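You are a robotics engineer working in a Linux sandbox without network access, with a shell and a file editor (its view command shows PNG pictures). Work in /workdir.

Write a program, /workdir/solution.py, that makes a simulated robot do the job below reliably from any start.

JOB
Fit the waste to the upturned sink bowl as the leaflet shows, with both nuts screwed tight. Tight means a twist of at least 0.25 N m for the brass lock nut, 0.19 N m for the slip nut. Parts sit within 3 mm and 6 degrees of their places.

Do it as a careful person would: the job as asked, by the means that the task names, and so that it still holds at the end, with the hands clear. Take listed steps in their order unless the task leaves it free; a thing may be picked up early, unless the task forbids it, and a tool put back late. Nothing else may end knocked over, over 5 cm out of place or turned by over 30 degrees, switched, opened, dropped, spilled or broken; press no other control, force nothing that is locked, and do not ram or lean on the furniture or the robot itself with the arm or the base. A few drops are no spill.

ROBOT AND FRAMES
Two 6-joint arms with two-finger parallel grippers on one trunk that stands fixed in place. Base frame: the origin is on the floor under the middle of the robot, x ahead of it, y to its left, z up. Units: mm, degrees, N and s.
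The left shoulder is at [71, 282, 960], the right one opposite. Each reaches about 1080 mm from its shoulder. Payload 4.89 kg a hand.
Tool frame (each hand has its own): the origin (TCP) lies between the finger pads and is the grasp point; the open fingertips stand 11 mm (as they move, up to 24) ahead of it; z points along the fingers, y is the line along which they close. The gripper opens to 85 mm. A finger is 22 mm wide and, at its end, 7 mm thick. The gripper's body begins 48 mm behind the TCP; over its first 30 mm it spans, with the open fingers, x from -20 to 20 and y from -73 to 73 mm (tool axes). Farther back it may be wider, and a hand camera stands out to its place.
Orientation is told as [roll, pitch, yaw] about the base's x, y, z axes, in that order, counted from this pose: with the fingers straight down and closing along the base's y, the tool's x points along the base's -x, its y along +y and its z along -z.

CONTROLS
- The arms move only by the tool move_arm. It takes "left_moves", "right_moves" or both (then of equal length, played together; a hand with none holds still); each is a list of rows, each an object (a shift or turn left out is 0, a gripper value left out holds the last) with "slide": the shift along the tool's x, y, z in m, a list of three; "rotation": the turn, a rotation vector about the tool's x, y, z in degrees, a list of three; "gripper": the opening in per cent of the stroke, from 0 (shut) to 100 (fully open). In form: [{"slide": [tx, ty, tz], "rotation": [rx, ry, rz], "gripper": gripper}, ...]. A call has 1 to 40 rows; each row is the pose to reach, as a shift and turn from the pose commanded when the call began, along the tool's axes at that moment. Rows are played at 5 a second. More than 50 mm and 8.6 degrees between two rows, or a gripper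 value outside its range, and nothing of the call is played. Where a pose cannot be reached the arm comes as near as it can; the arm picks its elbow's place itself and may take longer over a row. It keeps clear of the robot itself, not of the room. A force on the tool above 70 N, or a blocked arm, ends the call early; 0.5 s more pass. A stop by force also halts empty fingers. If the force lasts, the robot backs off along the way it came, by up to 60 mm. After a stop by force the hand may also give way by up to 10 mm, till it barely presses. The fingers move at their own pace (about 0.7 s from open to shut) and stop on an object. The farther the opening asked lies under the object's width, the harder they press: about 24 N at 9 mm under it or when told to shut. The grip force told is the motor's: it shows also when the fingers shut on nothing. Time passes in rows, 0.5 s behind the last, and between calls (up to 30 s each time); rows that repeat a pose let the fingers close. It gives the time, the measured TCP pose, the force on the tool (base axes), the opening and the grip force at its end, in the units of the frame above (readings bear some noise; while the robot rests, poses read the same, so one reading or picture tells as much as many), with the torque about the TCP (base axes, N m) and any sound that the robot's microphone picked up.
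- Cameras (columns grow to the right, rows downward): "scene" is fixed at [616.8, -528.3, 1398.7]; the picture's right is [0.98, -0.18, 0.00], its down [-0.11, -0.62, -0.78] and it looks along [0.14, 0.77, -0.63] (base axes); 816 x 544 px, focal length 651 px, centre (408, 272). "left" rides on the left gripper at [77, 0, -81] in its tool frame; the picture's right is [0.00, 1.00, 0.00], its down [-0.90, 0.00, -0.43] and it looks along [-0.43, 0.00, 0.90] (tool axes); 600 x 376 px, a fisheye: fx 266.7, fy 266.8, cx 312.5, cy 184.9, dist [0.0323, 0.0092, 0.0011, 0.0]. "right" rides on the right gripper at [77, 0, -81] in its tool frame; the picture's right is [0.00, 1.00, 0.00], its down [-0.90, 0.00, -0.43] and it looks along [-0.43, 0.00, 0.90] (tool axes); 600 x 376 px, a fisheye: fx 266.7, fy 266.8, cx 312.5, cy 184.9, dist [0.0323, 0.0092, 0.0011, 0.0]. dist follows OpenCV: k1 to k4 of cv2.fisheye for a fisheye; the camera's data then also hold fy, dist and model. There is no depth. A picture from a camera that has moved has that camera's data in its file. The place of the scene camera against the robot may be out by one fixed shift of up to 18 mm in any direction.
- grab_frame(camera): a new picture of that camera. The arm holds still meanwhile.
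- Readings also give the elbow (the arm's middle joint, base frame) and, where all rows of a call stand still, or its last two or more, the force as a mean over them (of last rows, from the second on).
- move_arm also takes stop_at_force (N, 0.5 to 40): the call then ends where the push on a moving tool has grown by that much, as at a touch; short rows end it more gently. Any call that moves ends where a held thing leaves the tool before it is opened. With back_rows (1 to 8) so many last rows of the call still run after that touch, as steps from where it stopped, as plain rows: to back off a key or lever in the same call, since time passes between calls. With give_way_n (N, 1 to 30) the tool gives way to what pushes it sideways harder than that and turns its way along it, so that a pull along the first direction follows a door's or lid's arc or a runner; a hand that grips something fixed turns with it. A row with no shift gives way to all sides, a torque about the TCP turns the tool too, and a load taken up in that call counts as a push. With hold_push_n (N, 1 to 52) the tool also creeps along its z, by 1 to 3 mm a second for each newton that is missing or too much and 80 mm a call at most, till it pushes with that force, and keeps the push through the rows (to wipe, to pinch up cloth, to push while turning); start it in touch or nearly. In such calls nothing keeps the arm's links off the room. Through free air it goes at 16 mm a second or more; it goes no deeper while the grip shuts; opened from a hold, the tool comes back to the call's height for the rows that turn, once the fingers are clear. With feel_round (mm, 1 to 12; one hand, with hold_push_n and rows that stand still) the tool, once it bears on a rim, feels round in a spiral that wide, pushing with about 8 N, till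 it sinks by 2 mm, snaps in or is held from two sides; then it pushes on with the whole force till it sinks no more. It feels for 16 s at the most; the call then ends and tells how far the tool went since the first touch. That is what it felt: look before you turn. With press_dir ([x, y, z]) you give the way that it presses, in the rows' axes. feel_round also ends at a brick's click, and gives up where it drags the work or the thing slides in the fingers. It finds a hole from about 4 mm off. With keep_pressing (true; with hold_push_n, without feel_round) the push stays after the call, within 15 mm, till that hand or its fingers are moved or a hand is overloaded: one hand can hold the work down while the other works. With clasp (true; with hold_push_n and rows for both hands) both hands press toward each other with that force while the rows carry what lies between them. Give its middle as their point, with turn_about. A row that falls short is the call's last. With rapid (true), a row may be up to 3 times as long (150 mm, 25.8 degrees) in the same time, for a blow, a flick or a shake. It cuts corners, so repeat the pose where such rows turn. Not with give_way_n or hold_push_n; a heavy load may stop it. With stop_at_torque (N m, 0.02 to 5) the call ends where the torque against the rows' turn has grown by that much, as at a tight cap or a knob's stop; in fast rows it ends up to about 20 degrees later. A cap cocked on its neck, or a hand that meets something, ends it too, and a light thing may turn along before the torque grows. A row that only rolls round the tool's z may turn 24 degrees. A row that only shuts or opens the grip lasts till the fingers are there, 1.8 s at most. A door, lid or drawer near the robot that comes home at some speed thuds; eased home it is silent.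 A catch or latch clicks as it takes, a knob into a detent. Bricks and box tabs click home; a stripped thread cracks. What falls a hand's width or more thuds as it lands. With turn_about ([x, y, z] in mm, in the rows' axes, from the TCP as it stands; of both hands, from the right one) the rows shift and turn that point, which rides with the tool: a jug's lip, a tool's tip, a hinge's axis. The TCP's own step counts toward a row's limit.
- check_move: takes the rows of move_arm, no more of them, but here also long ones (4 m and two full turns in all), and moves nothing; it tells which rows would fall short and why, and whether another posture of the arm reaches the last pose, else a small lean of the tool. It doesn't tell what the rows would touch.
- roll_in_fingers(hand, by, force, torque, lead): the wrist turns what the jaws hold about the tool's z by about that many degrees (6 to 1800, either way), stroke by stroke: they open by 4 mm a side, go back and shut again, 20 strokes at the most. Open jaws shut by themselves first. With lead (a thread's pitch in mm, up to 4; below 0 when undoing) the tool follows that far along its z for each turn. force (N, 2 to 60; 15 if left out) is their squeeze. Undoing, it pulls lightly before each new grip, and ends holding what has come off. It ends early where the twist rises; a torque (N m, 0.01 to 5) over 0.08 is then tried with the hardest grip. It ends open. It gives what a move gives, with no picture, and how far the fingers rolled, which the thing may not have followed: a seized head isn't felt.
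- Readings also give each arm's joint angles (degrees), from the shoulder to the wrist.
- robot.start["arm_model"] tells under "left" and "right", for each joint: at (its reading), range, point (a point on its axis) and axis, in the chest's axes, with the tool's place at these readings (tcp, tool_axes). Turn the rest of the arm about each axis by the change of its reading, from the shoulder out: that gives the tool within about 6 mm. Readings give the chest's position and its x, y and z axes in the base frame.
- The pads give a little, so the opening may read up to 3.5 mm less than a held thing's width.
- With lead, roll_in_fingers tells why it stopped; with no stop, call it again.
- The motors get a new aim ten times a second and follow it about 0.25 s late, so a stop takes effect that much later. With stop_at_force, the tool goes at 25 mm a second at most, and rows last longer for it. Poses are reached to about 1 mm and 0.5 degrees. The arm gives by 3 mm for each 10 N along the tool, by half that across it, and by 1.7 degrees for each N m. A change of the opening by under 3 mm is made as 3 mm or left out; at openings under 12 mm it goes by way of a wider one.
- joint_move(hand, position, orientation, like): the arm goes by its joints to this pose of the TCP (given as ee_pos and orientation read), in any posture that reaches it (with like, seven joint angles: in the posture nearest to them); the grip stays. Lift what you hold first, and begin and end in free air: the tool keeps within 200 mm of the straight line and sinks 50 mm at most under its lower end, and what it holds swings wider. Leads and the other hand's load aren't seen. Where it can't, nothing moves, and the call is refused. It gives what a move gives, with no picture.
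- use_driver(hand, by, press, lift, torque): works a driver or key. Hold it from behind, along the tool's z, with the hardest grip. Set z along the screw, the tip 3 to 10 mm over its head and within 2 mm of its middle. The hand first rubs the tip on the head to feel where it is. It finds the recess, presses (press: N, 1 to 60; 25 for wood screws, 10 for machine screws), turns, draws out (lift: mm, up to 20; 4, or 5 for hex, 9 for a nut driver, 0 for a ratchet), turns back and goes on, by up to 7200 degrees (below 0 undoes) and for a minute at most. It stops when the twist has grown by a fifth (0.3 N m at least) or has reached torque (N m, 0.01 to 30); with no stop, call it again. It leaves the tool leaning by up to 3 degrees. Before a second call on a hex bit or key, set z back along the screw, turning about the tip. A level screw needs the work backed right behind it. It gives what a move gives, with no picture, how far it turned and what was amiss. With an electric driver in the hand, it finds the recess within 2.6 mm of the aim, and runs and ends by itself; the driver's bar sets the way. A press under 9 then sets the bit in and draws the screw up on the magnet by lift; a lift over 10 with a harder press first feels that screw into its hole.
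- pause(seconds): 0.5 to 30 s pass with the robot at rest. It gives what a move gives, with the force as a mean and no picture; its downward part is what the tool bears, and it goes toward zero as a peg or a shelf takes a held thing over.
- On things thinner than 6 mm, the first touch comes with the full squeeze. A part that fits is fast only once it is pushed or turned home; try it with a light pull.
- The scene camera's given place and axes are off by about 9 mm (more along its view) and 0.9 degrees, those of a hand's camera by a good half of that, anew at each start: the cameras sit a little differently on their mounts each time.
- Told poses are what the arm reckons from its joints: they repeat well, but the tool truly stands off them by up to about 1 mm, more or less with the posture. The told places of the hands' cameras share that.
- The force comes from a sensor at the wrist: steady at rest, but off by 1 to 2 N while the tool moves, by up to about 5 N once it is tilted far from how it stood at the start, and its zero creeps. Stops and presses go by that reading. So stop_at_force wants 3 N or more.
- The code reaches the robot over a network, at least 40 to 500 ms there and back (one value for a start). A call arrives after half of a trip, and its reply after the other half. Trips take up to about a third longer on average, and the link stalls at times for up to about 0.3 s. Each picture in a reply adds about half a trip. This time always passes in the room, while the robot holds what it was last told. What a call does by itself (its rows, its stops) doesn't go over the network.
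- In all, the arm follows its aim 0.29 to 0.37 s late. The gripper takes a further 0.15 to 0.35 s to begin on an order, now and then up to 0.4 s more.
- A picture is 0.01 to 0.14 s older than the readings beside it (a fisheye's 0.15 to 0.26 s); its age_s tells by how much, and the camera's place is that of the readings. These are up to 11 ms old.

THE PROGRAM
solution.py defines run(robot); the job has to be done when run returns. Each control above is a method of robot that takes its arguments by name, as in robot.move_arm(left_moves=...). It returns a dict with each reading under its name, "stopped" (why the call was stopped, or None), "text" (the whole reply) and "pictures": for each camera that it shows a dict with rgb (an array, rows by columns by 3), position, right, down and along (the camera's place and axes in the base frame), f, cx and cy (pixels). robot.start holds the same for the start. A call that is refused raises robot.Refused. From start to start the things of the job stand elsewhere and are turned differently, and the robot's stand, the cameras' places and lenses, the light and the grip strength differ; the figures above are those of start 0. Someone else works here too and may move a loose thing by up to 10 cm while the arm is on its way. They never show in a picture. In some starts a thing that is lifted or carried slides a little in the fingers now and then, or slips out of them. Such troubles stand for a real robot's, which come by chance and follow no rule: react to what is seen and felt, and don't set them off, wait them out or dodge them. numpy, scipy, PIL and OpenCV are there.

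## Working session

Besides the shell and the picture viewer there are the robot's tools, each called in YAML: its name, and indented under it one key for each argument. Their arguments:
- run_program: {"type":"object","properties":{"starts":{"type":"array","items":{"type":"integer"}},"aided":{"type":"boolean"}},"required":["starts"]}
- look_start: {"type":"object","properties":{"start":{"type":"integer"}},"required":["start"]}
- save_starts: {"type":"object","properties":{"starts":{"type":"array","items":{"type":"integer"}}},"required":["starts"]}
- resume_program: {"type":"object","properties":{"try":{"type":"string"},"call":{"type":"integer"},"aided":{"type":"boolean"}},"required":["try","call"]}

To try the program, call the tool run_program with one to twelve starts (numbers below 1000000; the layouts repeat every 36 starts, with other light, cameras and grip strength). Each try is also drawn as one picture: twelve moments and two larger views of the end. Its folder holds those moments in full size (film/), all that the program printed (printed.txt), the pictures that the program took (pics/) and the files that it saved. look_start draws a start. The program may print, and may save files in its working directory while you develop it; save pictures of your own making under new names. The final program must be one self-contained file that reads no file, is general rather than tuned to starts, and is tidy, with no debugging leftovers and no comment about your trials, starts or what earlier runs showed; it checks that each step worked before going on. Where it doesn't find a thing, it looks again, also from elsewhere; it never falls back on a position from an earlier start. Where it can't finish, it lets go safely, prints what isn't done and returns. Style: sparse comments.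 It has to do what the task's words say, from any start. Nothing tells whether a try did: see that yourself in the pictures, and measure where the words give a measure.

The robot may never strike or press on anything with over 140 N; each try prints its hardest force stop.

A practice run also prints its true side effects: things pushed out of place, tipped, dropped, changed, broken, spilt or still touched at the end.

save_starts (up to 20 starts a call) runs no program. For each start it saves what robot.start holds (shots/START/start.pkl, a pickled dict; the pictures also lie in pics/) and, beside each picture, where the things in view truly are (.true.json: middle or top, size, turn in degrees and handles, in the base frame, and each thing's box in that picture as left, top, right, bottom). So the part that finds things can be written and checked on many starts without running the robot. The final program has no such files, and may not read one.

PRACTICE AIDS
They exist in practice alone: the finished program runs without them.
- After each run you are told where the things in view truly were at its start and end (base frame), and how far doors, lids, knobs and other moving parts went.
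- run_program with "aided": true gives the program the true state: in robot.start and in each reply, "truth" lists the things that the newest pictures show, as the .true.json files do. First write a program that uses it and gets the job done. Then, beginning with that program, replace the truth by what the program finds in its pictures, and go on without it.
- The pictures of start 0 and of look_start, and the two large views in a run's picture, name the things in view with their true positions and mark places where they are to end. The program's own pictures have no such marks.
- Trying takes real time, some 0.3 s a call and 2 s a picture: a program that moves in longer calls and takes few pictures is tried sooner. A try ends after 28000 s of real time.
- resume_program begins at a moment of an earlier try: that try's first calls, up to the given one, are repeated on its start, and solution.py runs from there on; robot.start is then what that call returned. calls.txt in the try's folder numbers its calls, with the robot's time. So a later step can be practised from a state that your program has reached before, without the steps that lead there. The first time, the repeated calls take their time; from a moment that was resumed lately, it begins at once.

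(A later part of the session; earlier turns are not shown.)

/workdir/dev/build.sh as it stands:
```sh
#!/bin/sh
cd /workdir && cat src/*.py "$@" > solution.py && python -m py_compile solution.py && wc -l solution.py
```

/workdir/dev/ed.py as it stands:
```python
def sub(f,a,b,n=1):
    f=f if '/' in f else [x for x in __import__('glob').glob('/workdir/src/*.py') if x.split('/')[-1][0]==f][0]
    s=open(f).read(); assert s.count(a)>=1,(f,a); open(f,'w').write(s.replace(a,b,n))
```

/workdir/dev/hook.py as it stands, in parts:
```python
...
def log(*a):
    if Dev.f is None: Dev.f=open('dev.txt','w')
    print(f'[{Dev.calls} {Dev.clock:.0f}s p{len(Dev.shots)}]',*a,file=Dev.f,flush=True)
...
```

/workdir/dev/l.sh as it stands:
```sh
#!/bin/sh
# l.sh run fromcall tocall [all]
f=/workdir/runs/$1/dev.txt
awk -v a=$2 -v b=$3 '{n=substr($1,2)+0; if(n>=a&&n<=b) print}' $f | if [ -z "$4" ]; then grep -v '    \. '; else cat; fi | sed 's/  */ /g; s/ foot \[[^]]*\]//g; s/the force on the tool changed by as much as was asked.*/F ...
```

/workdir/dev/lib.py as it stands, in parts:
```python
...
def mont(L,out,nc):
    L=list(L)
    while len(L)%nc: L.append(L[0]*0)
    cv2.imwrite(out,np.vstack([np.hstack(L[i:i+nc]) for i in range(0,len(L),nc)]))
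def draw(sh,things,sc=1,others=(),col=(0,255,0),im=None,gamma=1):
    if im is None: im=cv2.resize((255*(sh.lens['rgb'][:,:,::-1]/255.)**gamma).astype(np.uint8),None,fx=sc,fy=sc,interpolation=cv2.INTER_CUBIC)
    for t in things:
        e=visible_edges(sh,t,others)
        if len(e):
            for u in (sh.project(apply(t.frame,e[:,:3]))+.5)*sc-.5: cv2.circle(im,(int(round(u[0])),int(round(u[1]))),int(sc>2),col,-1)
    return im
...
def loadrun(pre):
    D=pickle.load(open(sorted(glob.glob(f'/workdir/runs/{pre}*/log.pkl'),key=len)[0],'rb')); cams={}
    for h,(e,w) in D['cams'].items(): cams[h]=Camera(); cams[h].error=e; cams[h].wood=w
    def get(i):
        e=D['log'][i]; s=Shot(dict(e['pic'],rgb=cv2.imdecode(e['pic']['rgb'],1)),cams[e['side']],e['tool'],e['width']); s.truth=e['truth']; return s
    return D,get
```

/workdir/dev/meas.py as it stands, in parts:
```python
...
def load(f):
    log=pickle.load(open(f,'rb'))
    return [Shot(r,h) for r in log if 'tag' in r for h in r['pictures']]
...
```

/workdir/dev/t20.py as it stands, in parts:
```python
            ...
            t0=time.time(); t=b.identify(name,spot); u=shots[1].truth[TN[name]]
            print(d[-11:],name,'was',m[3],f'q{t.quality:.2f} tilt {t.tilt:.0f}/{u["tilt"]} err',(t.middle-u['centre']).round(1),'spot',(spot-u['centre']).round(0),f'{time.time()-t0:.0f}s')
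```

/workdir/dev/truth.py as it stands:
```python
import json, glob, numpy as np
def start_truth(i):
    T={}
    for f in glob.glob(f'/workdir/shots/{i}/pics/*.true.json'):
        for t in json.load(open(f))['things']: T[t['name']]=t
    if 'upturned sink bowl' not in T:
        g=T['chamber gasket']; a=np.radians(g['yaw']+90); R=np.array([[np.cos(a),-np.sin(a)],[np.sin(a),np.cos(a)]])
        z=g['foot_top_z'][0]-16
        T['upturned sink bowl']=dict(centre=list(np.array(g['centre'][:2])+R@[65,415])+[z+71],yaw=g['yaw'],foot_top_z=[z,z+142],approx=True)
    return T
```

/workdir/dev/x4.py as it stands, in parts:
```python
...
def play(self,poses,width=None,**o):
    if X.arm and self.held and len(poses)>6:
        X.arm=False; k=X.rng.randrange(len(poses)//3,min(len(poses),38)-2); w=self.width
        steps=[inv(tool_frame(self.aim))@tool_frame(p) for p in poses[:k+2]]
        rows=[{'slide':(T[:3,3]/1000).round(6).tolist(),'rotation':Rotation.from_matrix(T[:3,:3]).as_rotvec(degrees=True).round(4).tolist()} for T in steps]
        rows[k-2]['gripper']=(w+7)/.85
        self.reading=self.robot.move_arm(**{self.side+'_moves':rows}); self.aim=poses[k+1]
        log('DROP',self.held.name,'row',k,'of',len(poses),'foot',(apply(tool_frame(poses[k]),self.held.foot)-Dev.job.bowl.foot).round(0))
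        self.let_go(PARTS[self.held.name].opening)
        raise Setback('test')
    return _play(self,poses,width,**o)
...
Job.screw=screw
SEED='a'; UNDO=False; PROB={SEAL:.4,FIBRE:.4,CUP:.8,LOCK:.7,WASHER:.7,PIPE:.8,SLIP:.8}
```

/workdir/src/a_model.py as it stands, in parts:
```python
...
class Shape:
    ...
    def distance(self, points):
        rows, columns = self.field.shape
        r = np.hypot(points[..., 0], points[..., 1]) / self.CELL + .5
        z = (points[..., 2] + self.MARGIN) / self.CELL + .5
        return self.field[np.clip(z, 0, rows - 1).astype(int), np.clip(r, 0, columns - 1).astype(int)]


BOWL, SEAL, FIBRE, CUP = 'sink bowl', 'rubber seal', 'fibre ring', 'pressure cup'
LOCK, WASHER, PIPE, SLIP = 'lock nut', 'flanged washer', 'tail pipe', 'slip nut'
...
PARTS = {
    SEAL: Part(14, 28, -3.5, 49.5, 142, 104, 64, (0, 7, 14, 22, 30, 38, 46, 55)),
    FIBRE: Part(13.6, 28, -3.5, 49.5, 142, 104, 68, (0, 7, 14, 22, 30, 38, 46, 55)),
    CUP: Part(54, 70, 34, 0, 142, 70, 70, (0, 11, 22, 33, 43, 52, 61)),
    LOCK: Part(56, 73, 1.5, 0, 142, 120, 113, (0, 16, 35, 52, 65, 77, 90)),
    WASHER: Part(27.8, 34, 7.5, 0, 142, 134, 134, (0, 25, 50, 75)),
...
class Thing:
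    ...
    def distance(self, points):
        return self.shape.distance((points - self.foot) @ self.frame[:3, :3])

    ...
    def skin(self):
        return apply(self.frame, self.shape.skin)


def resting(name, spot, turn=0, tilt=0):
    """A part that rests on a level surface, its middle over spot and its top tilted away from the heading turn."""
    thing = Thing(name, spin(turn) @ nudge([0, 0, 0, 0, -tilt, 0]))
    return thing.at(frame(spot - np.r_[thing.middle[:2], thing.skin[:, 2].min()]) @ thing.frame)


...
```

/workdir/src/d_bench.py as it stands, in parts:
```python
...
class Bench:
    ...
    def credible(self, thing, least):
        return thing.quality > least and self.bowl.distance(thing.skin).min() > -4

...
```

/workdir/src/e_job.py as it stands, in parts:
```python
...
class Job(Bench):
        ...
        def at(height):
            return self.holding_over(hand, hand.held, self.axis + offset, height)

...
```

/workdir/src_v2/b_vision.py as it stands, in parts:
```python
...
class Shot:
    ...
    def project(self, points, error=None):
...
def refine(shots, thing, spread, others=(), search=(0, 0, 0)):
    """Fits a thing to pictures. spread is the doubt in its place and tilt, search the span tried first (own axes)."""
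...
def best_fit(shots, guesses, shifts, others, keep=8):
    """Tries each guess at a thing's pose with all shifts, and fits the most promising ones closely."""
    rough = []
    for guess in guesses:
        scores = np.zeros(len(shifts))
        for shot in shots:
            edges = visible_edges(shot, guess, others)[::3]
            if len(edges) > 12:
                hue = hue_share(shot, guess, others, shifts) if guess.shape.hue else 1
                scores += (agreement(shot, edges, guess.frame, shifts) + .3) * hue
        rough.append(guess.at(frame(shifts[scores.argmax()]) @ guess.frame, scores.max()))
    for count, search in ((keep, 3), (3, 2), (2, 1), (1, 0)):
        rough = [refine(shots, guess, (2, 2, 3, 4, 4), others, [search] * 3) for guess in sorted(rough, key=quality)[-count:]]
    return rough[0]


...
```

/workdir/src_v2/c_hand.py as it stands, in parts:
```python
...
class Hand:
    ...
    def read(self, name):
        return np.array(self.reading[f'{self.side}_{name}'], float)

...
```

run_program:
  starts: [5,7,10,12,14,16]
  aided: true

```text
start 5: the program ran to its end; ended at 1033 s after 446 calls; force stops 0; side effects: ws sleeve on the floor; picture: runs/028_start5/film.png
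truly, at the start (base frame, mm): rubber seal middle [755.0, 215.0, 765.0], turned -104.0 degrees; fibre ring middle [895.0, 181.0, 764.0], turned -104.0 degrees; pressure cup middle [861.0, -231.0, 769.0], turned -97.0 degrees; flanged washer middle [616.0, -107.0, 757.0], turned -46.0 degrees; tail pipe middle [828.0, -325.0, 780.0], turned -16.0 degrees; brass lock nut middle [648.0, -237.0, 752.0], turned 97.0 degrees; slip nut middle [752.0, -229.0, 756.0], turned -8.0 degrees; chamber gasket middle [698.0, -412.0, 765.0], turned -97.0 degrees; gasket board middle [772.0, -421.0, 755.0], turned -97.0 degrees; knurled hub nut middle [610.0, -638.0, 758.0], turned -97.0 degrees; ring board middle [825.0, 198.0, 755.0], turned -104.0 degrees; upturned sink bowl middle [813.0, -8.0, 818.0], turned -97.0 degrees; splash guard middle [852.0, -431.0, 774.0], turned -97.0 degrees
truly, at the end (base frame, mm): rubber seal middle [814.0, -6.0, 813.0], turned -113.0 degrees; fibre ring middle [813.0, -6.0, 816.0], turned -112.0 degrees; pressure cup middle [813.0, -6.0, 839.0], turned -122.0 degrees; flanged washer middle [516.0, -100.0, 17.0], turned -145.0 degrees; tail pipe middle [828.0, -325.0, 780.0], turned -16.0 degrees; brass lock nut middle [813.0, -6.0, 865.0], turned 31.0 degrees; slip nut middle [752.0, -229.0, 756.0], turned -8.0 degrees
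Trying again: test.
Trying again: test.
Trying again: the flanged washer is not to be found.
Trying again: the flanged washer is not to be found.
Trying again: the flanged washer is not to be found.
Trying again: the flanged washer is not to be found.
Stopped because the flanged washer is not to be found. Not fitted: flanged washer, tail pipe, slip nut.

start 7: the program ran to its end; ended at 1103 s after 442 calls; force stops 0; side effects: ws sleeve on the floor; picture: runs/028_start7/film.png
truly, at the start (base frame, mm): rubber seal middle [785.0, 111.0, 763.0], turned -88.0 degrees; fibre ring middle [929.0, 117.0, 762.0], turned -88.0 degrees; pressure cup middle [946.0, -304.0, 766.0], turned -92.0 degrees; flanged washer middle [730.0, -14.0, 754.0], turned 69.0 degrees; tail pipe middle [825.0, -271.0, 777.0], turned 172.0 degrees; brass lock nut middle [739.0, -239.0, 750.0], turned -84.0 degrees; slip nut middle [815.0, -354.0, 753.0], turned 121.0 degrees; chamber gasket middle [799.0, -498.0, 763.0], turned -92.0 degrees; gasket board middle [874.0, -501.0, 753.0], turned -92.0 degrees; knurled hub nut middle [731.0, -731.0, 756.0], turned -92.0 degrees
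truly, at the end (base frame, mm): rubber seal middle [881.0, -85.0, 811.0], turned -76.0 degrees; fibre ring middle [880.0, -85.0, 814.0], turned -72.0 degrees; pressure cup middle [881.0, -86.0, 836.0], turned 6.0 degrees; flanged washer middle [495.0, 139.0, 14.0], turned -99.0 degrees; tail pipe middle [825.0, -271.0, 777.0], turned 172.0 degrees; brass lock nut middle [880.0, -86.0, 863.0], turned -37.0 degrees; slip nut middle [815.0, -354.0, 753.0], turned 121.0 degrees
Trying again: test.
Trying again: test.
Trying again: test.
Trying again: the flanged washer is not to be found.
Trying again: the flanged washer is not to be found.
Trying again: the flanged washer is not to be found.
Trying again: the flanged washer is not to be found.
Stopped because the flanged washer is not to be found. Not fitted: flanged washer, tail pipe, slip nut.

start 10: the program ran to its end; ended at 964 s after 400 calls; force stops 0; side effects: ws lock on the floor; picture: runs/028_start10/film.png
truly, at the start (base frame, mm): rubber seal middle [773.0, 18.0, 756.0], turned -99.0 degrees; fibre ring middle [915.0, -5.0, 755.0], turned -99.0 degrees; pressure cup middle [844.0, -462.0, 760.0], turned -104.0 degrees; flanged washer middle [860.0, -359.0, 748.0], turned -39.0 degrees; tail pipe middle [745.0, -378.0, 771.0], turned 150.0 degrees; brass lock nut middle [662.0, -354.0, 743.0], turned -103.0 degrees; slip nut middle [644.0, -432.0, 747.0], turned -130.0 degrees; chamber gasket middle [679.0, -579.0, 756.0], turned -101.0 degrees
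truly, at the end (base frame, mm): rubber seal middle [820.0, -184.0, 805.0], turned -82.0 degrees; fibre ring middle [820.0, -183.0, 808.0], turned -72.0 degrees; pressure cup middle [820.0, -183.0, 831.0], turned 10.0 degrees; flanged washer middle [860.0, -359.0, 748.0], turned -39.0 degrees; tail pipe middle [745.0, -378.0, 771.0], turned 150.0 degrees; brass lock nut middle [163.0, -518.0, 3.0], turned -9.0 degrees; slip nut middle [644.0, -432.0, 747.0], turned -130.0 degrees
Trying again: test.
Trying again: the part slipped out of the fingers.
Trying again: test.
Trying again: the lock nut is not to be found.
Trying again: the lock nut is not to be found.
Trying again: the lock nut is not to be found.
Trying again: the lock nut is not to be found.
Stopped because the lock nut is not to be found. Not fitted: lock nut, flanged washer, tail pipe, slip nut.

start 12: the program ran to its end; ended at 964 s after 423 calls; force stops 0; side effects: ws sleeve on the floor; picture: runs/028_start12/film.png
truly, at the start (base frame, mm): rubber seal middle [754.0, 30.0, 763.0], turned -98.0 degrees; fibre ring middle [896.0, 9.0, 762.0], turned -98.0 degrees; pressure cup middle [834.0, -456.0, 767.0], turned 2.0 degrees; flanged washer middle [660.0, -172.0, 754.0], turned -148.0 degrees; tail pipe middle [734.0, -461.0, 778.0], turned -101.0 degrees; brass lock nut middle [726.0, -360.0, 750.0], turned 98.0 degrees; slip nut middle [636.0, -443.0, 754.0], turned 170.0 degrees; chamber gasket middle [669.0, -599.0, 763.0], turned -101.0 degrees; ring board middle [825.0, 19.0, 753.0], turned -98.0 degrees; upturned sink bowl middle [810.0, -203.0, 816.0], turned -101.0 degrees
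truly, at the end (base frame, mm): rubber seal middle [811.0, -203.0, 811.0], turned -84.0 degrees; fibre ring middle [811.0, -204.0, 814.0], turned -64.0 degrees; pressure cup middle [810.0, -203.0, 836.0], turned 15.0 degrees; flanged washer middle [201.0, 320.0, 14.0], turned 85.0 degrees; tail pipe middle [741.0, -463.0, 778.0], turned -102.0 degrees; brass lock nut middle [810.0, -203.0, 863.0], turned -24.0 degrees; slip nut middle [614.0, -440.0, 754.0], turned 165.0 degrees
Trying again: test.
Trying again: test.
Trying again: the flanged washer is not to be found.
Trying again: the flanged washer is not to be found.
Trying again: the flanged washer is not to be found.
Trying again: the flanged washer is not to be found.
Stopped because the flanged washer is not to be found. Not fitted: flanged washer, tail pipe, slip nut.

start 14: the program ran to its end; ended at 1074 s after 417 calls; force stops 0; side effects: none; picture: runs/028_start14/film.png
truly, at the start (base frame, mm): rubber seal middle [711.0, 440.0, 755.0], turned -73.0 degrees; fibre ring middle [849.0, 482.0, 754.0], turned -73.0 degrees; pressure cup middle [931.0, 27.0, 759.0], turned -82.0 degrees; flanged washer middle [678.0, 109.0, 747.0], turned -88.0 degrees; tail pipe middle [828.0, 21.0, 770.0], turned 13.0 degrees; brass lock nut middle [749.0, 41.0, 742.0], turned -96.0 degrees; slip nut middle [782.0, -62.0, 746.0], turned -112.0 degrees; chamber gasket middle [822.0, -191.0, 755.0], turned -82.0 degrees; ring board middle [780.0, 461.0, 745.0], turned -73.0 degrees; gasket board middle [896.0, -180.0, 745.0], turned -82.0 degrees; knurled hub nut middle [796.0, -432.0, 748.0], turned -82.0 degrees; splash guard middle [975.0, -168.0, 764.0], turned -82.0 degrees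; upturned sink bowl middle [826.0, 229.0, 808.0], turned -82.0 degrees; steel turntable middle [892.0, -418.0, 747.0], turned -82.0 degrees; grind ring middle [993.0, -312.0, 754.0], turned -82.0 degrees
truly, at the end (base frame, mm): rubber seal middle [827.0, 229.0, 803.0], turned -96.0 degrees; fibre ring middle [826.0, 230.0, 806.0], turned -153.0 degrees; pressure cup middle [827.0, 230.0, 829.0], turned -75.0 degrees; flanged washer middle [678.0, 109.0, 747.0], turned -88.0 degrees; tail pipe middle [828.0, 21.0, 770.0], turned 13.0 degrees; brass lock nut middle [864.0, 128.0, 765.0], turned 1.0 degrees; slip nut middle [782.0, -62.0, 746.0], turned -112.0 degrees
Trying again: test.
Trying again: test.
Trying again: the lock nut is not to be found.
Trying again: the lock nut is not to be found.
Trying again: the lock nut is not to be found.
Trying again: the lock nut is not to be found.
Stopped because the lock nut is not to be found. Not fitted: lock nut, flanged washer, tail pipe, slip nut.

start 16: the program ran to its end; ended at 962 s after 368 calls; force stops 0; side effects: none; picture: runs/028_start16/film.png
truly, at the start (base frame, mm): rubber seal middle [429.0, 91.0, 762.0], turned -32.0 degrees; fibre ring middle [505.0, 214.0, 761.0], turned -32.0 degrees; pressure cup middle [895.0, -13.0, 765.0], turned -40.0 degrees; flanged washer middle [789.0, -59.0, 753.0], turned -32.0 degrees; tail pipe middle [600.0, -97.0, 776.0], turned 25.0 degrees; brass lock nut middle [746.0, -126.0, 749.0], turned -62.0 degrees; slip nut middle [816.0, -200.0, 752.0], turned -92.0 degrees; ring board middle [467.0, 152.0, 752.0], turned -32.0 degrees; upturned sink bowl middle [659.0, 54.0, 815.0], turned -32.0 degrees; sink waste leaflet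 middle [788.0, 260.0, 876.0], turned -32.0 degrees
truly, at the end (base frame, mm): rubber seal middle [660.0, 55.0, 810.0], turned -42.0 degrees; fibre ring middle [659.0, 54.0, 813.0], turned -113.0 degrees; pressure cup middle [757.0, 18.0, 800.0], turned -35.0 degrees; flanged washer middle [789.0, -59.0, 753.0], turned -32.0 degrees; tail pipe middle [600.0, -97.0, 776.0], turned 25.0 degrees; brass lock nut middle [746.0, -126.0, 749.0], turned -62.0 degrees; slip nut middle [816.0, -200.0, 752.0], turned -92.0 degrees; ring board middle [467.0, 152.0, 752.0], turned -32.0 degrees
Trying again: test.
Trying again: the pressure cup is not to be found.
Trying again: the pressure cup is not to be found.
Trying again: the pressure cup is not to be found.
Trying again: the pressure cup is not to be found.
Stopped because the pressure cup is not to be found. Not fitted: pressure cup, lock nut, flanged washer, tail pipe, slip nut.
```

```bash
cd /workdir; for d in runs/028_*; do echo $d; grep -E 'DROP|left the tool|< identify|< pick False|< place SETB' $d/dev.txt | sed 's/foot \[[^]]*\] tilt/tilt/' | cut -c1-140 | head -8; done
```

```text
runs/028_start10
[92 242s p27] DROP pressure cup row 17 of 28 foot [  9. -97. 161.]
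[93 244s p27] < place SETBACK test
[108 273s p34] < identify pressure cup q0.78 tilt 42.6 | err [-0.8  0.1 -0.5] true z 735 tilt 42 yaw -95 6s
[142 346s p45]     . r 5  [662.0, -354.0, 788.4] [0.2, 0.0, -72.3] F [-0.4, 0.32, -0.01] T [-0.06, -0.01, -0.04] w 52.1 g 0.0 stopped in row
[159 379s p52] < identify lock nut q0.95 tilt 0.4 | err [-0.6  0.4 -0.1] true z 738 tilt 0 yaw -103 6s
[168 401s p56] < pick False
[179 422s p61] < identify lock nut q0.96 tilt 0.6 | err [-0.5  0.1  0.4] true z 738 tilt 0 yaw -102 5s
[189 446s p64] DROP lock nut row 19 of 23 foot [  0.   0. 162.]
runs/028_start12
[122 314s p33] DROP lock nut row 12 of 23 foot [-38. -71. 147.]
[123 315s p33] < place SETBACK test
[138 344s p40] < identify lock nut q0.94 tilt 0.3 | err [-0.3  0.   0.5] true z 745 tilt 180 yaw -43 5s
[214 536s p52] < pick False
[226 556s p57] < identify flanged washer q0.77 tilt 1.1 | err [ 0.  -0.3  1.2] true z 745 tilt 0 yaw -149 2s
[236 577s p60] DROP flanged washer row 9 of 20 foot [-67.  28. 138.]
[237 578s p60] < place SETBACK test
runs/028_start14
[80 237s p21] DROP fibre ring row 17 of 26 foot [  6.  71. 167.]
[81 239s p21] < place SETBACK test
[96 270s p28] < identify fibre ring q0.92 tilt 36.4 | err [-0.4  1.  -0.1] true z 737 tilt 36 yaw -97 7s
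[152 398s p45] DROP lock nut row 18 of 24 foot [-10. -24. 160.]
[153 400s p45] < place SETBACK test
[169 431s p52] < identify lock nut q0.73 tilt 62.6 | err [ 0.5  1.3 -0.3] true z 725 tilt 117 yaw 1 5s
[173 443s p54] < identify lock nut q0.31 tilt 89.7 | err [13.  -9.5 -5.5] true z 725 tilt 117 yaw 1 6s
[187 488s p59] < identify lock nut q0.77 tilt 62.7 | err [ 1.   1.2 -0.2] true z 725 tilt 117 yaw 1 5s
runs/028_start16
[111 314s p31] DROP pressure cup row 15 of 25 foot [ 78. -23. 160.]
[112 316s p31] < place SETBACK test
[127 347s p38] < identify pressure cup q0.76 tilt 54.3 | err [-0.8  1.1  0.5] true z 738 tilt 54 yaw -35 7s
[131 361s p40] < identify pressure cup q0.55 tilt 22.5 | err [-120.4   -6.9   -8.1] true z 738 tilt 54 yaw -35 6s
[142 394s p45] < identify pressure cup q0.79 tilt 54.1 | err [-0.7  0.6 -0.3] true z 738 tilt 54 yaw -35 7s
[146 408s p47] < identify pressure cup q0.81 tilt 37.2 | err [-99.2  37.5   3.8] true z 738 tilt 54 yaw -35 3s
[179 486s p62] < identify pressure cup q0.74 tilt 54.3 | err [-0.5  0.7 -0.2] true z 738 tilt 54 yaw -35 6s
[183 498s p64] < identify pressure cup q0.77 tilt 35.6 | err [-96.   37.   -0.7] true z 738 tilt 54 yaw -35 3s
runs/028_start5
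[121 338s p31] DROP pressure cup row 11 of 26 foot [  26. -118.  111.]
[122 339s p31] < place SETBACK test
[137 367s p38] < identify pressure cup q0.88 tilt 1.2 | err [ 0.5 -1.   0.9] true z 747 tilt 1 yaw -95 6s
[173 442s p49] DROP lock nut row 24 of 29 foot [ -8. -11. 161.]
[174 444s p49] < place SETBACK test
[189 471s p56] < identify lock nut q0.96 tilt 0.7 | err [ 0.3 -0.6  1.3] true z 747 tilt 0 yaw 37 5s
[270 674s p67] < pick False
runs/028_start7
[107 316s p29] DROP pressure cup row 17 of 26 foot [ 20. -64. 160.]
[108 318s p29] < place SETBACK test
[123 349s p36] < identify pressure cup q0.85 tilt 54.6 | err [0.2 0.1 1. ] true z 737 tilt 54 yaw -95 8s
[158 436s p47] DROP lock nut row 22 of 25 foot [  0.   0. 162.]
[159 437s p47] < place SETBACK test
[174 468s p54] < identify lock nut q0.94 tilt 2.8 | err [-0.3  0.3  0.3] true z 744 tilt 2 yaw -35 6s
[262 694s p67] DROP flanged washer row 17 of 22 foot [-11.   5. 169.]
[263 695s p67] < place SETBACK test
```

```bash
cd /workdir && for d in runs/02[78]_*; do grep -B1 -H '< pick False' $d/dev.txt | grep -v 'pick False' | grep -v '^--' | sed 's/foot \[[^]]*\] tilt/tilt/; s/dev.txt//' | cut -c6-170 | head -3; done; sed -i 's|print(d\[-11:\],name,|print(d[-11:],name,"pen",b.bowl.distance(t.skin).min().round(1),|' dev/t20.py; python dev/t20.py 028_start14 028_start16 027_start10 | cut -c1-110
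```

```text
027_start10/-[97 265s p26]     note pressure cup q0.01 tilt 0.0 | err [70.8 24.9 -0.5] true z 738 tilt 0 yaw -102;
027_start14/-[98 267s p33]     note fibre ring q0.79 tilt 22.2 | err [-10.9  -1.4   7.4] true z 737 tilt 14 yaw -76;
027_start14/-[116 308s p41]     note fibre ring q0.86 tilt 0.2 | err [-0.1  0.2 -0.7] true z 737 tilt 1 yaw -72;
027_start14/-[134 350s p49]     note fibre ring q0.88 tilt 0.5 | err [-0.4  0.5 -0.7] true z 737 tilt 1 yaw -72;
027_start5/-[132 339s p42]     note pressure cup q0.06 tilt 0.2 | err [14.3 66.1  0.6] true z 747 tilt 0 yaw -94;
027_start8/-[91 251s p28]     note pressure cup q0.00 tilt 0.0 | err [49.3 76.2  0.6] true z 738 tilt 0 yaw -78;
028_start10/-[168 401s p56]     note lock nut q0.00 tilt 0.4 | err [-19.9 -55.2  -0.1] true z 738 tilt 0 yaw -102;
028_start12/-[214 536s p52]     note flanged washer q0.13 tilt 0.0 | err [ -9.8 -15.6  -0.5] true z 745 tilt 0 yaw -149;
028_start5/-[270 674s p67]     note flanged washer q0.00 tilt 0.0 | err [ 99.8  -9.2 739.5] true z 7 tilt 180 yaw -145;
028_start14 fibre ring pen -3.6 was 0.92 q0.92 tilt 36/36 err [-0.3  1.  -0.1] spot [ -1.  -6. -32.] 6s
028_start14 lock nut pen -4.8 was 0.73 q0.73 tilt 63/117 err [ 0.3  1.3 -0.1] spot [ -1.   6. -17.] 5s
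028_start14 lock nut pen 5.5 was 0.31 q0.32 tilt 90/117 err [12.8 -9.7 -5.8] spot [ 47. -29. -17.] 5s
028_start14 lock nut pen -9.0 was 0.77 q0.00 tilt 82/117 err [ 0.5 11.6 -4.1] spot [  5.   5. -16.] 5s
028_start14 lock nut pen -16.0 was 0.28 q0.22 tilt 55/117 err [27.1 20.8 -4.5] spot [ 54.  41. -16.] 5s
028_start14 lock nut pen -26.0 was 0.74 q0.38 tilt 38/117 err [ 5.1 13.2 -4. ] spot [ -1.   5. -17.] 5s
028_start14 lock nut pen 5.0 was 0.35 q0.29 tilt 90/117 err [14.9 -8.9 -5.1] spot [ 48. -29. -17.] 5s
028_start16 pressure cup pen -4.7 was 0.76 q0.76 tilt 54/54 err [-0.8  1.1  0.5] spot [ -0.   9. -44.] 7s
028_start16 pressure cup pen -32.0 was 0.55 q0.47 tilt 15/54 err [-99.2 -25.1 -21.3] spot [-91. -27.  20.] 6s
028_start16 pressure cup pen -4.7 was 0.79 q0.79 tilt 54/54 err [-0.7  0.6 -0.3] spot [  1.   2. -44.] 7s
028_start16 pressure cup pen -32.0 was 0.81 q0.00 tilt 41/54 err [-97.   36.4  -3.2] spot [-83.  51.  20.] 2s
028_start16 pressure cup pen -4.4 was 0.74 q0.74 tilt 54/54 err [-0.5  0.7 -0.2] spot [  7.  -5. -45.] 5s
028_start16 pressure cup pen -32.7 was 0.77 q0.73 tilt 37/54 err [-95.5  38.   -2.8] spot [-76.  44.  19.] 3s
027_start10 pressure cup pen 79.5 was 0.85 q0.85 tilt 0/0 err [-0.7  0.5  0.2] spot [ 1.  1. -1.] 6s
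027_start10 pressure cup pen -4.0 was 0.49 q0.81 tilt 49/49 err [-0.7  0.5 -0.2] spot [  9.   9. -43.] 7s
027_start10 pressure cup pen -38.5 was 0.40 q0.55 tilt 30/49 err [-15.7  97.2   5.4] spot [-41.  93.  21.] 5s
027_start10 pressure cup pen -4.3 was 0.56 q0.80 tilt 49/49 err [-0.6  0.5 -0.3] spot [  8.   2. -43.] 8s
027_start10 pressure cup pen -4.0 was 0.48 q0.79 tilt 49/49 err [-0.7  0.5 -0.4] spot [  9.   8. -44.] 7s
027_start10 pressure cup pen -36.0 was 0.43 q0.56 tilt 48/49 err [-26.3 101.6   5. ] spot [-39.  93.  20.] 5s
```

```bash
cd /workdir && python - <<'E'
import pickle
L=pickle.load(open('runs/028_start5/log.pkl','rb'))['log']; last=None
for i,e in enumerate(L):
    c=[round(x) for x in e['truth']['flanged washer']['centre']]
    if c!=last: print(i,e['call'],c,[round(x) for x in e['truth']['brass lock nut']['centre']]); last=c
E
python - <<'E'
exec(open('/workdir/dev/ed.py').read())
sub('d','thing.skin).min() > -4','thing.skin).min() > -9')
sub('b','''        rough.append(guess.at(''','''        for bowl in (other for other in others if other.name == BOWL):
            scores *= bowl.distance(guess.skin[::5] + shifts[:, None]).min(1) > -9
        rough.append(guess.at(''')
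E
python dev/t20.py 028_start14 028_start16 027_start5 | cut -c1-110
```

```text
0 0 [616, -107, 757] [648, -237, 752]
49 177 [516, -100, 17] [651, -88, 752]
028_start14 fibre ring pen -3.8 was 0.92 q0.92 tilt 36/36 err [-0.3  1.  -0.1] spot [ -1.  -6. -32.] 7s
028_start14 lock nut pen -4.9 was 0.73 q0.74 tilt 63/117 err [ 0.5  1.3 -0.3] spot [ -1.   6. -17.] 5s
028_start14 lock nut pen 5.5 was 0.31 q0.32 tilt 90/117 err [12.8 -9.7 -5.8] spot [ 47. -29. -17.] 5s
028_start14 lock nut pen -9.0 was 0.77 q0.00 tilt 82/117 err [ 0.5 11.6 -4.1] spot [  5.   5. -16.] 5s
028_start14 lock nut pen -1.1 was 0.28 q0.16 tilt 87/117 err [26.7 21.4 11. ] spot [ 54.  41. -16.] 5s
028_start14 lock nut pen -4.8 was 0.74 q0.73 tilt 63/117 err [ 0.9  1.  -0.4] spot [ -1.   5. -17.] 5s
028_start14 lock nut pen 5.0 was 0.35 q0.29 tilt 90/117 err [14.9 -8.9 -5.1] spot [ 48. -29. -17.] 5s
028_start16 pressure cup pen -4.7 was 0.76 q0.76 tilt 54/54 err [-0.8  1.1  0.5] spot [ -0.   9. -44.] 8s
028_start16 pressure cup pen -5.0 was 0.55 q0.34 tilt 22/54 err [-106.    -8.1   46.1] spot [-91. -27.  20.] 6
028_start16 pressure cup pen -4.7 was 0.79 q0.79 tilt 54/54 err [-0.7  0.6 -0.3] spot [  1.   2. -44.] 8s
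028_start16 pressure cup pen -9.5 was 0.81 q0.23 tilt 41/54 err [-109.1   28.3   68.7] spot [-83.  51.  20.] 3
028_start16 pressure cup pen -4.4 was 0.74 q0.74 tilt 54/54 err [-0.5  0.7 -0.2] spot [  7.  -5. -45.] 6s
028_start16 pressure cup pen -5.0 was 0.77 q0.21 tilt 48/54 err [-83.8  66.   67.6] spot [-76.  44.  19.] 3s
/027_start5 pressure cup pen 6.0 was 0.92 q0.92 tilt 0/0 err [ 0.4 -0.4  0.6] spot [ 0. -1. -0.] 6s
/027_start5 pressure cup pen 61.0 was 0.93 q0.93 tilt 0/0 err [ 0.9 -0.7  0.7] spot [ 1. -1. -0.] 6s
/027_start5 lock nut pen -4.0 was 0.60 q0.91 tilt 65/65 err [ 1.  -0.   0.4] spot [  1.   0. -16.] 6s
/027_start5 lock nut pen -4.4 was 0.53 q0.88 tilt 65/65 err [1.3 0.1 0.3] spot [  4.  -7. -16.] 5s
/027_start5 lock nut pen 78.5 was 0.05 q0.08 tilt 63/65 err [146.6 277.7   3.3] spot [170. 279. -15.] 5s
/027_start5 lock nut pen -3.8 was 0.54 q0.90 tilt 65/65 err [1.  0.2 0.5] spot [  2.   0. -16.] 6s
/027_start5 lock nut pen -3.5 was 0.03 q0.25 tilt 75/65 err [ 33.4 -13.4  -9.3] spot [ 51. -36. -16.] 5s
/027_start5 lock nut pen -4.0 was 0.60 q0.88 tilt 65/65 err [1.1 0.1 0.9] spot [  2.   0. -16.] 6s
```

```bash
cd /workdir && python - <<'E'
exec(open('/workdir/dev/ed.py').read())
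sub('dev/x4.py','X.rng.randrange(len(poses)//3,min(len(poses),38)-2)','X.rng.randrange(2,len(poses)//2+1)')
s=open('dev/x4.py').read().split("SEED='a'")[0]+"SEED='b'; UNDO=False; PROB=dict.fromkeys(PARTS,1)\n"; open('dev/x4.py','w').write(s)
E
dev/build.sh dev/hook.py dev/x4.py
```

```text
1441 solution.py
```

run_program:
  starts: [17,18,20,22,23,25,26]
  aided: true

```text
start 17: the program ran to its end; ended at 1477 s after 686 calls; force stops 0; side effects: none; picture: runs/029_start17/film.png
truly, at the start (base frame, mm): rubber seal middle [696.0, 206.0, 750.0], turned -85.0 degrees; fibre ring middle [840.0, 219.0, 749.0], turned -85.0 degrees; pressure cup middle [823.0, -226.0, 754.0], turned -98.0 degrees; flanged washer middle [595.0, -37.0, 741.0], turned -157.0 degrees; tail pipe middle [717.0, -290.0, 765.0], turned -53.0 degrees; brass lock nut middle [707.0, -190.0, 737.0], turned -163.0 degrees; slip nut middle [612.0, -280.0, 741.0], turned 63.0 degrees; chamber gasket middle [665.0, -412.0, 750.0], turned -96.0 degrees; gasket board middle [740.0, -419.0, 740.0], turned -96.0 degrees; upturned sink bowl middle [770.0, -5.0, 803.0], turned -96.0 degrees; ring board middle [768.0, 212.0, 740.0], turned -85.0 degrees; splash guard middle [820.0, -427.0, 759.0], turned -96.0 degrees; knurled hub nut middle [583.0, -640.0, 743.0], turned -96.0 degrees
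truly, at the end (base frame, mm): rubber seal middle [772.0, -5.0, 798.0], turned -43.0 degrees; fibre ring middle [772.0, -5.0, 801.0], turned -130.0 degrees; pressure cup middle [772.0, -5.0, 823.0], turned -83.0 degrees; flanged washer middle [772.0, -5.0, 875.0], turned -159.0 degrees; tail pipe middle [830.0, -205.0, 750.0], turned -51.0 degrees; brass lock nut middle [771.0, -5.0, 850.0], turned 152.0 degrees; slip nut middle [612.0, -280.0, 741.0], turned 63.0 degrees; chamber gasket middle [665.0, -412.0, 750.0], turned -96.0 degrees
Trying again: test.
Trying again: test.
Trying again: test.
Trying again: test.
Trying again: test.
Trying again: test.
Trying again: the tail pipe is not to be found.
Trying again: the tail pipe is not to be found.
Trying again: the tail pipe is not to be found.
Trying again: the tail pipe is not to be found.
Stopped because the tail pipe is not to be found. Not fitted: tail pipe, slip nut.

start 18: the program ran to its end; ended at 1292 s after 540 calls; force stops 0; side effects: none; picture: runs/029_start18/film.png
truly, at the start (base frame, mm): rubber seal middle [711.0, 81.0, 764.0], turned -93.0 degrees; fibre ring middle [855.0, 75.0, 763.0], turned -93.0 degrees; pressure cup middle [831.0, -421.0, 767.0], turned -14.0 degrees; flanged washer middle [698.0, -299.0, 755.0], turned -80.0 degrees; tail pipe middle [720.0, -387.0, 778.0], turned -32.0 degrees; brass lock nut middle [605.0, -301.0, 751.0], turned 68.0 degrees; slip nut middle [620.0, -406.0, 754.0], turned -46.0 degrees; chamber gasket middle [642.0, -536.0, 764.0], turned -99.0 degrees; gasket board middle [716.0, -548.0, 754.0], turned -99.0 degrees; splash guard middle [795.0, -561.0, 773.0], turned -99.0 degrees; knurled hub nut middle [544.0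, -758.0, 757.0], turned -99.0 degrees; ring board middle [783.0, 78.0, 754.0], turned -93.0 degrees; grind ring middle [768.0, -704.0, 763.0], turned -99.0 degrees; steel turntable middle [640.0, -774.0, 755.0], turned -99.0 degrees; upturned sink bowl middle [774.0, -137.0, 817.0], turned -99.0 degrees
truly, at the end (base frame, mm): rubber seal middle [776.0, -137.0, 812.0], turned -24.0 degrees; fibre ring middle [775.0, -137.0, 815.0], turned -98.0 degrees; pressure cup middle [775.0, -137.0, 837.0], turned 11.0 degrees; flanged washer middle [775.0, -137.0, 889.0], turned -123.0 degrees; tail pipe middle [774.0, -137.0, 923.0], turned 29.0 degrees; brass lock nut middle [775.0, -137.0, 863.0], turned 23.0 degrees; slip nut middle [775.0, -137.0, 888.0], turned -33.0 degrees; chamber gasket middle [642.0, -536.0, 764.0], turned -99.0 degrees
Trying again: test.
Trying again: test.
Trying again: test.
Trying again: test.
Trying again: test.
Trying again: test.
Trying again: test.

start 20: the program ran to its end; ended at 1142 s after 470 calls; force stops 0; side effects: ws lock on the floor; picture: runs/029_start20/film.png
truly, at the start (base frame, mm): rubber seal middle [766.0, 194.0, 760.0], turned -87.0 degrees; fibre ring middle [910.0, 201.0, 759.0], turned -87.0 degrees; pressure cup middle [960.0, -269.0, 763.0], turned -78.0 degrees; flanged washer middle [970.0, -163.0, 751.0], turned -77.0 degrees; tail pipe middle [840.0, -290.0, 774.0], turned -19.0 degrees; brass lock nut middle [751.0, -182.0, 747.0], turned 29.0 degrees; slip nut middle [762.0, -302.0, 750.0], turned -77.0 degrees; chamber gasket middle [828.0, -426.0, 760.0], turned -87.0 degrees
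truly, at the end (base frame, mm): rubber seal middle [877.0, -8.0, 808.0], turned -56.0 degrees; fibre ring middle [875.0, -9.0, 811.0], turned -50.0 degrees; pressure cup middle [877.0, -9.0, 833.0], turned -123.0 degrees; flanged washer middle [997.0, -178.0, 751.0], turned -125.0 degrees; tail pipe middle [840.0, -290.0, 774.0], turned -19.0 degrees; brass lock nut middle [604.0, -164.0, 30.0], turned -60.0 degrees; slip nut middle [762.0, -302.0, 750.0], turned -77.0 degrees
Trying again: test.
Trying again: test.
Trying again: test.
Trying again: test.
Trying again: the lock nut is not to be found.
Trying again: the lock nut is not to be found.
Trying again: the lock nut is not to be found.
Trying again: the lock nut is not to be found.
Stopped because the lock nut is not to be found. Not fitted: lock nut, flanged washer, tail pipe, slip nut.

start 22: the program ran to its end; ended at 1603 s after 681 calls; force stops 0; side effects: none; picture: runs/029_start22/film.png
truly, at the start (base frame, mm): rubber seal middle [725.0, 60.0, 757.0], turned -104.0 degrees; fibre ring middle [865.0, 26.0, 756.0], turned -104.0 degrees; pressure cup middle [750.0, -390.0, 761.0], turned -103.0 degrees; flanged washer middle [606.0, -175.0, 748.0], turned 160.0 degrees; tail pipe middle [785.0, -536.0, 772.0], turned -97.0 degrees; brass lock nut middle [588.0, -326.0, 744.0], turned 91.0 degrees; slip nut middle [657.0, -472.0, 748.0], turned 59.0 degrees; ring board middle [795.0, 43.0, 747.0], turned -104.0 degrees; upturned sink bowl middle [755.0, -199.0, 810.0], turned -104.0 degrees; chamber gasket middle [592.0, -586.0, 757.0], turned -104.0 degrees
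truly, at the end (base frame, mm): rubber seal middle [756.0, -199.0, 805.0], turned -55.0 degrees; fibre ring middle [755.0, -199.0, 808.0], turned -163.0 degrees; pressure cup middle [755.0, -200.0, 830.0], turned 10.0 degrees; flanged washer middle [756.0, -199.0, 882.0], turned 165.0 degrees; tail pipe middle [756.0, -200.0, 916.0], turned -113.0 degrees; brass lock nut middle [756.0, -199.0, 857.0], turned 77.0 degrees; slip nut middle [756.0, -199.0, 881.0], turned 84.0 degrees; chamber gasket middle [592.0, -586.0, 757.0], turned -104.0 degrees
Trying again: test.
Trying again: test.
Trying again: test.
Trying again: test.
Trying again: test.
Trying again: the part slipped out of the fingers.
Trying again: test.
Trying again: the part slipped out of the fingers.
Trying again: test.

start 23: the program ran to its end; ended at 1252 s after 544 calls; force stops 0; side effects: none; picture: runs/029_start23/film.png
truly, at the start (base frame, mm): rubber seal middle [699.0, 274.0, 767.0], turned -94.0 degrees; fibre ring middle [843.0, 263.0, 766.0], turned -94.0 degrees; pressure cup middle [913.0, -112.0, 770.0], turned -84.0 degrees; flanged washer middle [802.0, -93.0, 758.0], turned -79.0 degrees; tail pipe middle [866.0, -217.0, 781.0], turned -174.0 degrees; brass lock nut middle [733.0, -124.0, 754.0], turned -171.0 degrees; slip nut middle [762.0, -224.0, 757.0], turned -134.0 degrees; upturned sink bowl middle [820.0, 60.0, 820.0], turned -82.0 degrees; ring board middle [771.0, 269.0, 757.0], turned -94.0 degrees; chamber gasket middle [812.0, -360.0, 767.0], turned -82.0 degrees
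truly, at the end (base frame, mm): rubber seal middle [823.0, 60.0, 815.0], turned -124.0 degrees; fibre ring middle [822.0, 61.0, 818.0], turned -115.0 degrees; pressure cup middle [822.0, 61.0, 840.0], turned -70.0 degrees; tail pipe middle [821.0, 60.0, 926.0], turned -138.0 degrees; brass lock nut middle [822.0, 60.0, 867.0], turned -145.0 degrees; slip nut middle [822.0, 60.0, 891.0], turned -108.0 degrees
Trying again: test.
Trying again: test.
Trying again: test.
Trying again: test.
Trying again: test.
Trying again: test.
Trying again: test.

start 25: the program ran to its end; ended at 1421 s after 621 calls; force stops 0; side effects: none; picture: runs/029_start25/film.png
truly, at the start (base frame, mm): rubber seal middle [749.0, 214.0, 756.0], turned -85.0 degrees; fibre ring middle [892.0, 226.0, 755.0], turned -85.0 degrees; pressure cup middle [961.0, -248.0, 760.0], turned -89.0 degrees; flanged washer middle [972.0, -140.0, 748.0], turned 88.0 degrees; tail pipe middle [824.0, -297.0, 771.0], turned 15.0 degrees; brass lock nut middle [745.0, -192.0, 743.0], turned -94.0 degrees; slip nut middle [743.0, -305.0, 747.0], turned 117.0 degrees; chamber gasket middle [832.0, -418.0, 756.0], turned -85.0 degrees; ring board middle [820.0, 220.0, 746.0], turned -85.0 degrees
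truly, at the end (base frame, mm): rubber seal middle [863.0, 0.0, 804.0], turned -72.0 degrees; fibre ring middle [862.0, 1.0, 807.0], turned -33.0 degrees; pressure cup middle [863.0, 1.0, 830.0], turned -72.0 degrees; tail pipe middle [862.0, 0.0, 915.0], turned 27.0 degrees; brass lock nut middle [862.0, 1.0, 856.0], turned -97.0 degrees; slip nut middle [862.0, 1.0, 880.0], turned 141.0 degrees
Trying again: test.
Trying again: test.
Trying again: test.
Trying again: test.
Trying again: test.
Trying again: test.
Trying again: test.

start 26: the program ran to its end; ended at 1436 s after 605 calls; force stops 0; side effects: none; picture: runs/029_start26/film.png
truly, at the start (base frame, mm): rubber seal middle [636.0, 400.0, 766.0], turned -80.0 degrees; fibre ring middle [778.0, 424.0, 765.0], turned -80.0 degrees; pressure cup middle [902.0, -28.0, 769.0], turned -64.0 degrees; flanged washer middle [790.0, 4.0, 757.0], turned -76.0 degrees; tail pipe middle [780.0, -89.0, 780.0], turned -56.0 degrees; brass lock nut middle [724.0, -23.0, 753.0], turned -76.0 degrees; slip nut middle [708.0, -121.0, 756.0], turned 70.0 degrees; ring board middle [707.0, 412.0, 756.0], turned -80.0 degrees; upturned sink bowl middle [775.0, 175.0, 819.0], turned -76.0 degrees; chamber gasket middle [813.0, -243.0, 766.0], turned -76.0 degrees; sink waste leaflet middle [1016.0, 236.0, 880.0], turned -76.0 degrees
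truly, at the end (base frame, mm): rubber seal middle [776.0, 175.0, 814.0], turned -33.0 degrees; fibre ring middle [775.0, 176.0, 816.0], turned -114.0 degrees; pressure cup middle [775.0, 175.0, 839.0], turned -55.0 degrees; tail pipe middle [775.0, 175.0, 925.0], turned 61.0 degrees; brass lock nut middle [775.0, 175.0, 865.0], turned -141.0 degrees; slip nut middle [775.0, 175.0, 889.0], turned 74.0 degrees
Trying again: test.
Trying again: the part slipped out of the fingers.
Trying again: test.
Trying again: test.
Trying again: test.
Trying again: test.
Trying again: test.
Trying again: test.
```

```bash
cd /workdir; grep -E 'DROP tail|< identify tail' runs/029_start17/dev.txt | sed 's/foot \[[^]]*\] tilt/tilt/' | cut -c1-130 | head -8; grep 'DROP lock' runs/029_start20/dev.txt; for d in runs/029_*; do echo $d $(grep -E '< identify|< pick False' $d/dev.txt | sed -E 's/.*identify (...)[a-z]* [a-z]* q0([.0-9]*) .*true z [0-9]* tilt ([0-9]*).*/\1\2@\3/; s/.*pick False/MISS/' | head -22); done
```

```text
[392 874s p111] DROP tail pipe row 14 of 30 foot [ -23. -122.   80.]
[408 901s p118] < identify tail pipe q0.48 tilt 110.0 | err [24.  -7.4  7. ] true z 721 tilt 93 yaw -51 3s
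[412 910s p120] < identify tail pipe q0.29 tilt 30.2 | err [-38.8 140.7  79.8] true z 721 tilt 93 yaw -51 2s
[426 946s p125] < identify tail pipe q0.45 tilt 95.4 | err [ 13.8 -22.3  17.2] true z 721 tilt 93 yaw -51 3s
[430 955s p127] < identify tail pipe q0.36 tilt 30.0 | err [-67.1 276.1  85.8] true z 721 tilt 93 yaw -51 2s
[446 984s p135] < identify tail pipe q0.49 tilt 98.9 | err [-246.1  -65.    -1.3] true z 721 tilt 93 yaw -51 3s
[468 1030s p144] < identify tail pipe q0.47 tilt 93.1 | err [ 0.1  1.  -0.5] true z 721 tilt 93 yaw -51 2s
[472 1039s p146] < identify tail pipe q0.33 tilt 28.0 | err [-65.5 276.7  85.9] true z 721 tilt 93 yaw -51 2s
[225 550s p71] DROP lock nut row 12 of 25 foot [-55. -76. 110.]
runs/029_start17 rub.81@11 fib.94@13 pre.93@0 loc.93@0 fla.74@0 tai.48@93 tai.29@93 tai.45@93 tai.36@93 tai.49@93 tai.47@93 tai.33@93 tai.48@93 tai.26@93 tai.48@93 tai.45@93 tai.45@93 tai.29@93 tai.47@93 tai.28@93 tai.52@93 tai.44@93
runs/029_start18 rub.85@41 fib.93@13 MISS pre.90@0 pre.88@0 loc.95@0 fla.83@0 tai.77@0 sli.93@0
runs/029_start20 rub.85@8 fib.94@9 pre.89@0 loc.05@90 loc.07@90 loc.07@90 loc.08@90 loc.06@90 loc.07@90 loc.07@90 loc.06@90 loc.07@90 loc.07@90 loc.06@90 loc.06@90 loc.06@90 loc.07@90
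runs/029_start22 rub.84@24 MISS rub.82@24 MISS rub.83@24 MISS rub.83@24 MISS rub.83@24 fib.94@4 MISS fib.93@4 pre.88@41 loc.95@0 fla.75@0 tai.81@0 tai.79@0 tai.77@0 sli.94@0
runs/029_start23 rub.85@8 fib.92@14 pre.84@1 loc.96@2 fla.79@0 tai.79@0 sli.97@0
runs/029_start25 rub.87@0 fib.94@10 pre.89@0 loc.94@0 fla.76@180 tai.77@0 sli.95@0
runs/029_start26 rub.85@3 rub.84@5 MISS rub.84@5 fib.95@13 pre.92@0 loc.96@2 fla.82@0 tai.59@93 MISS tai.78@93 sli.93@0
```

```bash
cd /workdir && cat > /tmp/v.py <<'E'
exec(open('/workdir/dev/lib.py').read())
L=[]
for run,ps in (('029_start17',(116,117,142,143)),('027_start9',(107,108)),('027_start8',(101,102))):
    D,get=loadrun(run)
    for p in ps:
        s=get(p); u=s.truth[PIPE]
        best=max((refine([get(q) for q in ps[-2:]],resting(PIPE,np.r_[u['centre'][:2],D['bowl'][2,3]],t,93),(1,1,1,3,3)) for t in range(0,360,8)),key=quality) if p==ps[0] else best
        c=(s.project(np.array(u['centre']))+.5)*2-.5
        for things in ([],[best]):
            L.append(cv2.getRectSubPix(draw(s,things,2,gamma=.8),(220,220),tuple(map(float,c))))
    print(run,best.quality,best.middle-u['centre'])
mont(L[::2]+L[1::2],'/tmp/m.png',8)
E
python /tmp/v.py; W=140 dev/l.sh 029_start22 30 100 | grep -E 'choose|note rub|pick F'| head -16;  grep -B4 '< pick False' runs/029_start26/dev.txt | sed 's/foot \[[^]]*\] tilt/tilt/' | cut -c1-170
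```

```text
029_start17 0.5851664365398558 [0.14 0.73 0.01]
027_start9 0.5438935467509528 [-0.17 -0.49  1.29]
027_start8 0.6348228070217301 [-0.22 -0.06  0.96]
[45 128s p20] < choose_grasp right pose [753. -4. 766. -24. -4. -15.] lean -5 stop None 0.6s
[51 147s p23] note rubber seal q0.85 tilt 25.1 | err [-0.1 -0.8 -1. ] true z 730 tilt 24 yaw -131;
[54 152s p24] note rubber seal q0.76 tilt 25.0 | err [-0.2 -0.6 -1.2] true z 730 tilt 24 yaw -131;
[56 156s p25] note rubber seal q0.80 tilt 25.0 | err [-0.2 -0.5 -1.5] true z 730 tilt 24 yaw -131;
[57 158s p25] < pick False
[68 180s p30] < choose_grasp right pose [761. -7. 766. 22. 8. 156.] lean 5 stop None 0.6s
[70 193s p31] note rubber seal q0.86 tilt 25.2 | err [-0.6 -0.1 -1.5] true z 730 tilt 24 yaw -131;
[73 198s p32] note rubber seal q0.83 tilt 24.8 | err [-0.6 -0.1 -1.3] true z 730 tilt 24 yaw -131;
[75 202s p33] note rubber seal q0.85 tilt 24.4 | err [-0.7 -0.3 -1.2] true z 730 tilt 24 yaw -131;
[76 204s p33] < pick False
[87 230s p38] < choose_grasp right pose [775. -17. 767. -16. -10. -44.] lean -9 stop None 0.3s
[89 243s p39] note rubber seal q0.85 tilt 24.6 | err [-0.3 -2. -2.2] true z 730 tilt 24 yaw -131;
[92 248s p40] note rubber seal q0.82 tilt 24.1 | err [-0.1 -1.5 -1.4] true z 730 tilt 24 yaw -131;
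[94 252s p41] note rubber seal q0.87 tilt 24.2 | err [-0.4 -0.9 -0.9] true z 730 tilt 24 yaw -131;
[95 254s p41] < pick False
[84 208s p36]     note rubber seal q0.88 tilt 5.7 | err [0.  0.4 0.6] true z 747 tilt 5 yaw -88;
[85 211s p36]     . l 7 {'stop_at_force': 4} [684.6, 373.7, 786.2] [5.4, 0.3, 15.4] F [0.3, -0.2, 0.5] T [0.0, -0.02, -0.01] w 27.7 g 0.0 stopped in row 6 (left hand): th
[86 211s p37]     note rubber seal q0.88 tilt 5.5 | err [-0.3  0.2  0.2] true z 747 tilt 5 yaw -88;
[87 213s p37]     . l 3  [684.5, 373.8, 786.2] [5.3, 0.2, 15.4] F [0.22, -0.15, 0.35] T [-0.02, 0.0, -0.01] w 27.7 g 0.1   
[87 213s p37] < pick False
--
[460 1088s p138] < inspect flanged washer q0.91 tilt 0.2 | err [-0.2  0.2  0.2] true z 882 tilt 0 yaw -148 0s
[460 1088s p138] > pick ['tail pipe']
[461 1094s p138]     . r 23  [784.6, -18.7, 906.2] [24.8, 37.5, -10.2] F [-0.03, 0.94, 1.95] T [-0.25, -0.24, 0.07] w 85.1 g 0.2   
[462 1094s p139]     note tail pipe q0.05 tilt 76.3 | err [15.1 -0.8 29.5] true z 741 tilt 93 yaw -33;
[462 1094s p139] < pick False
```

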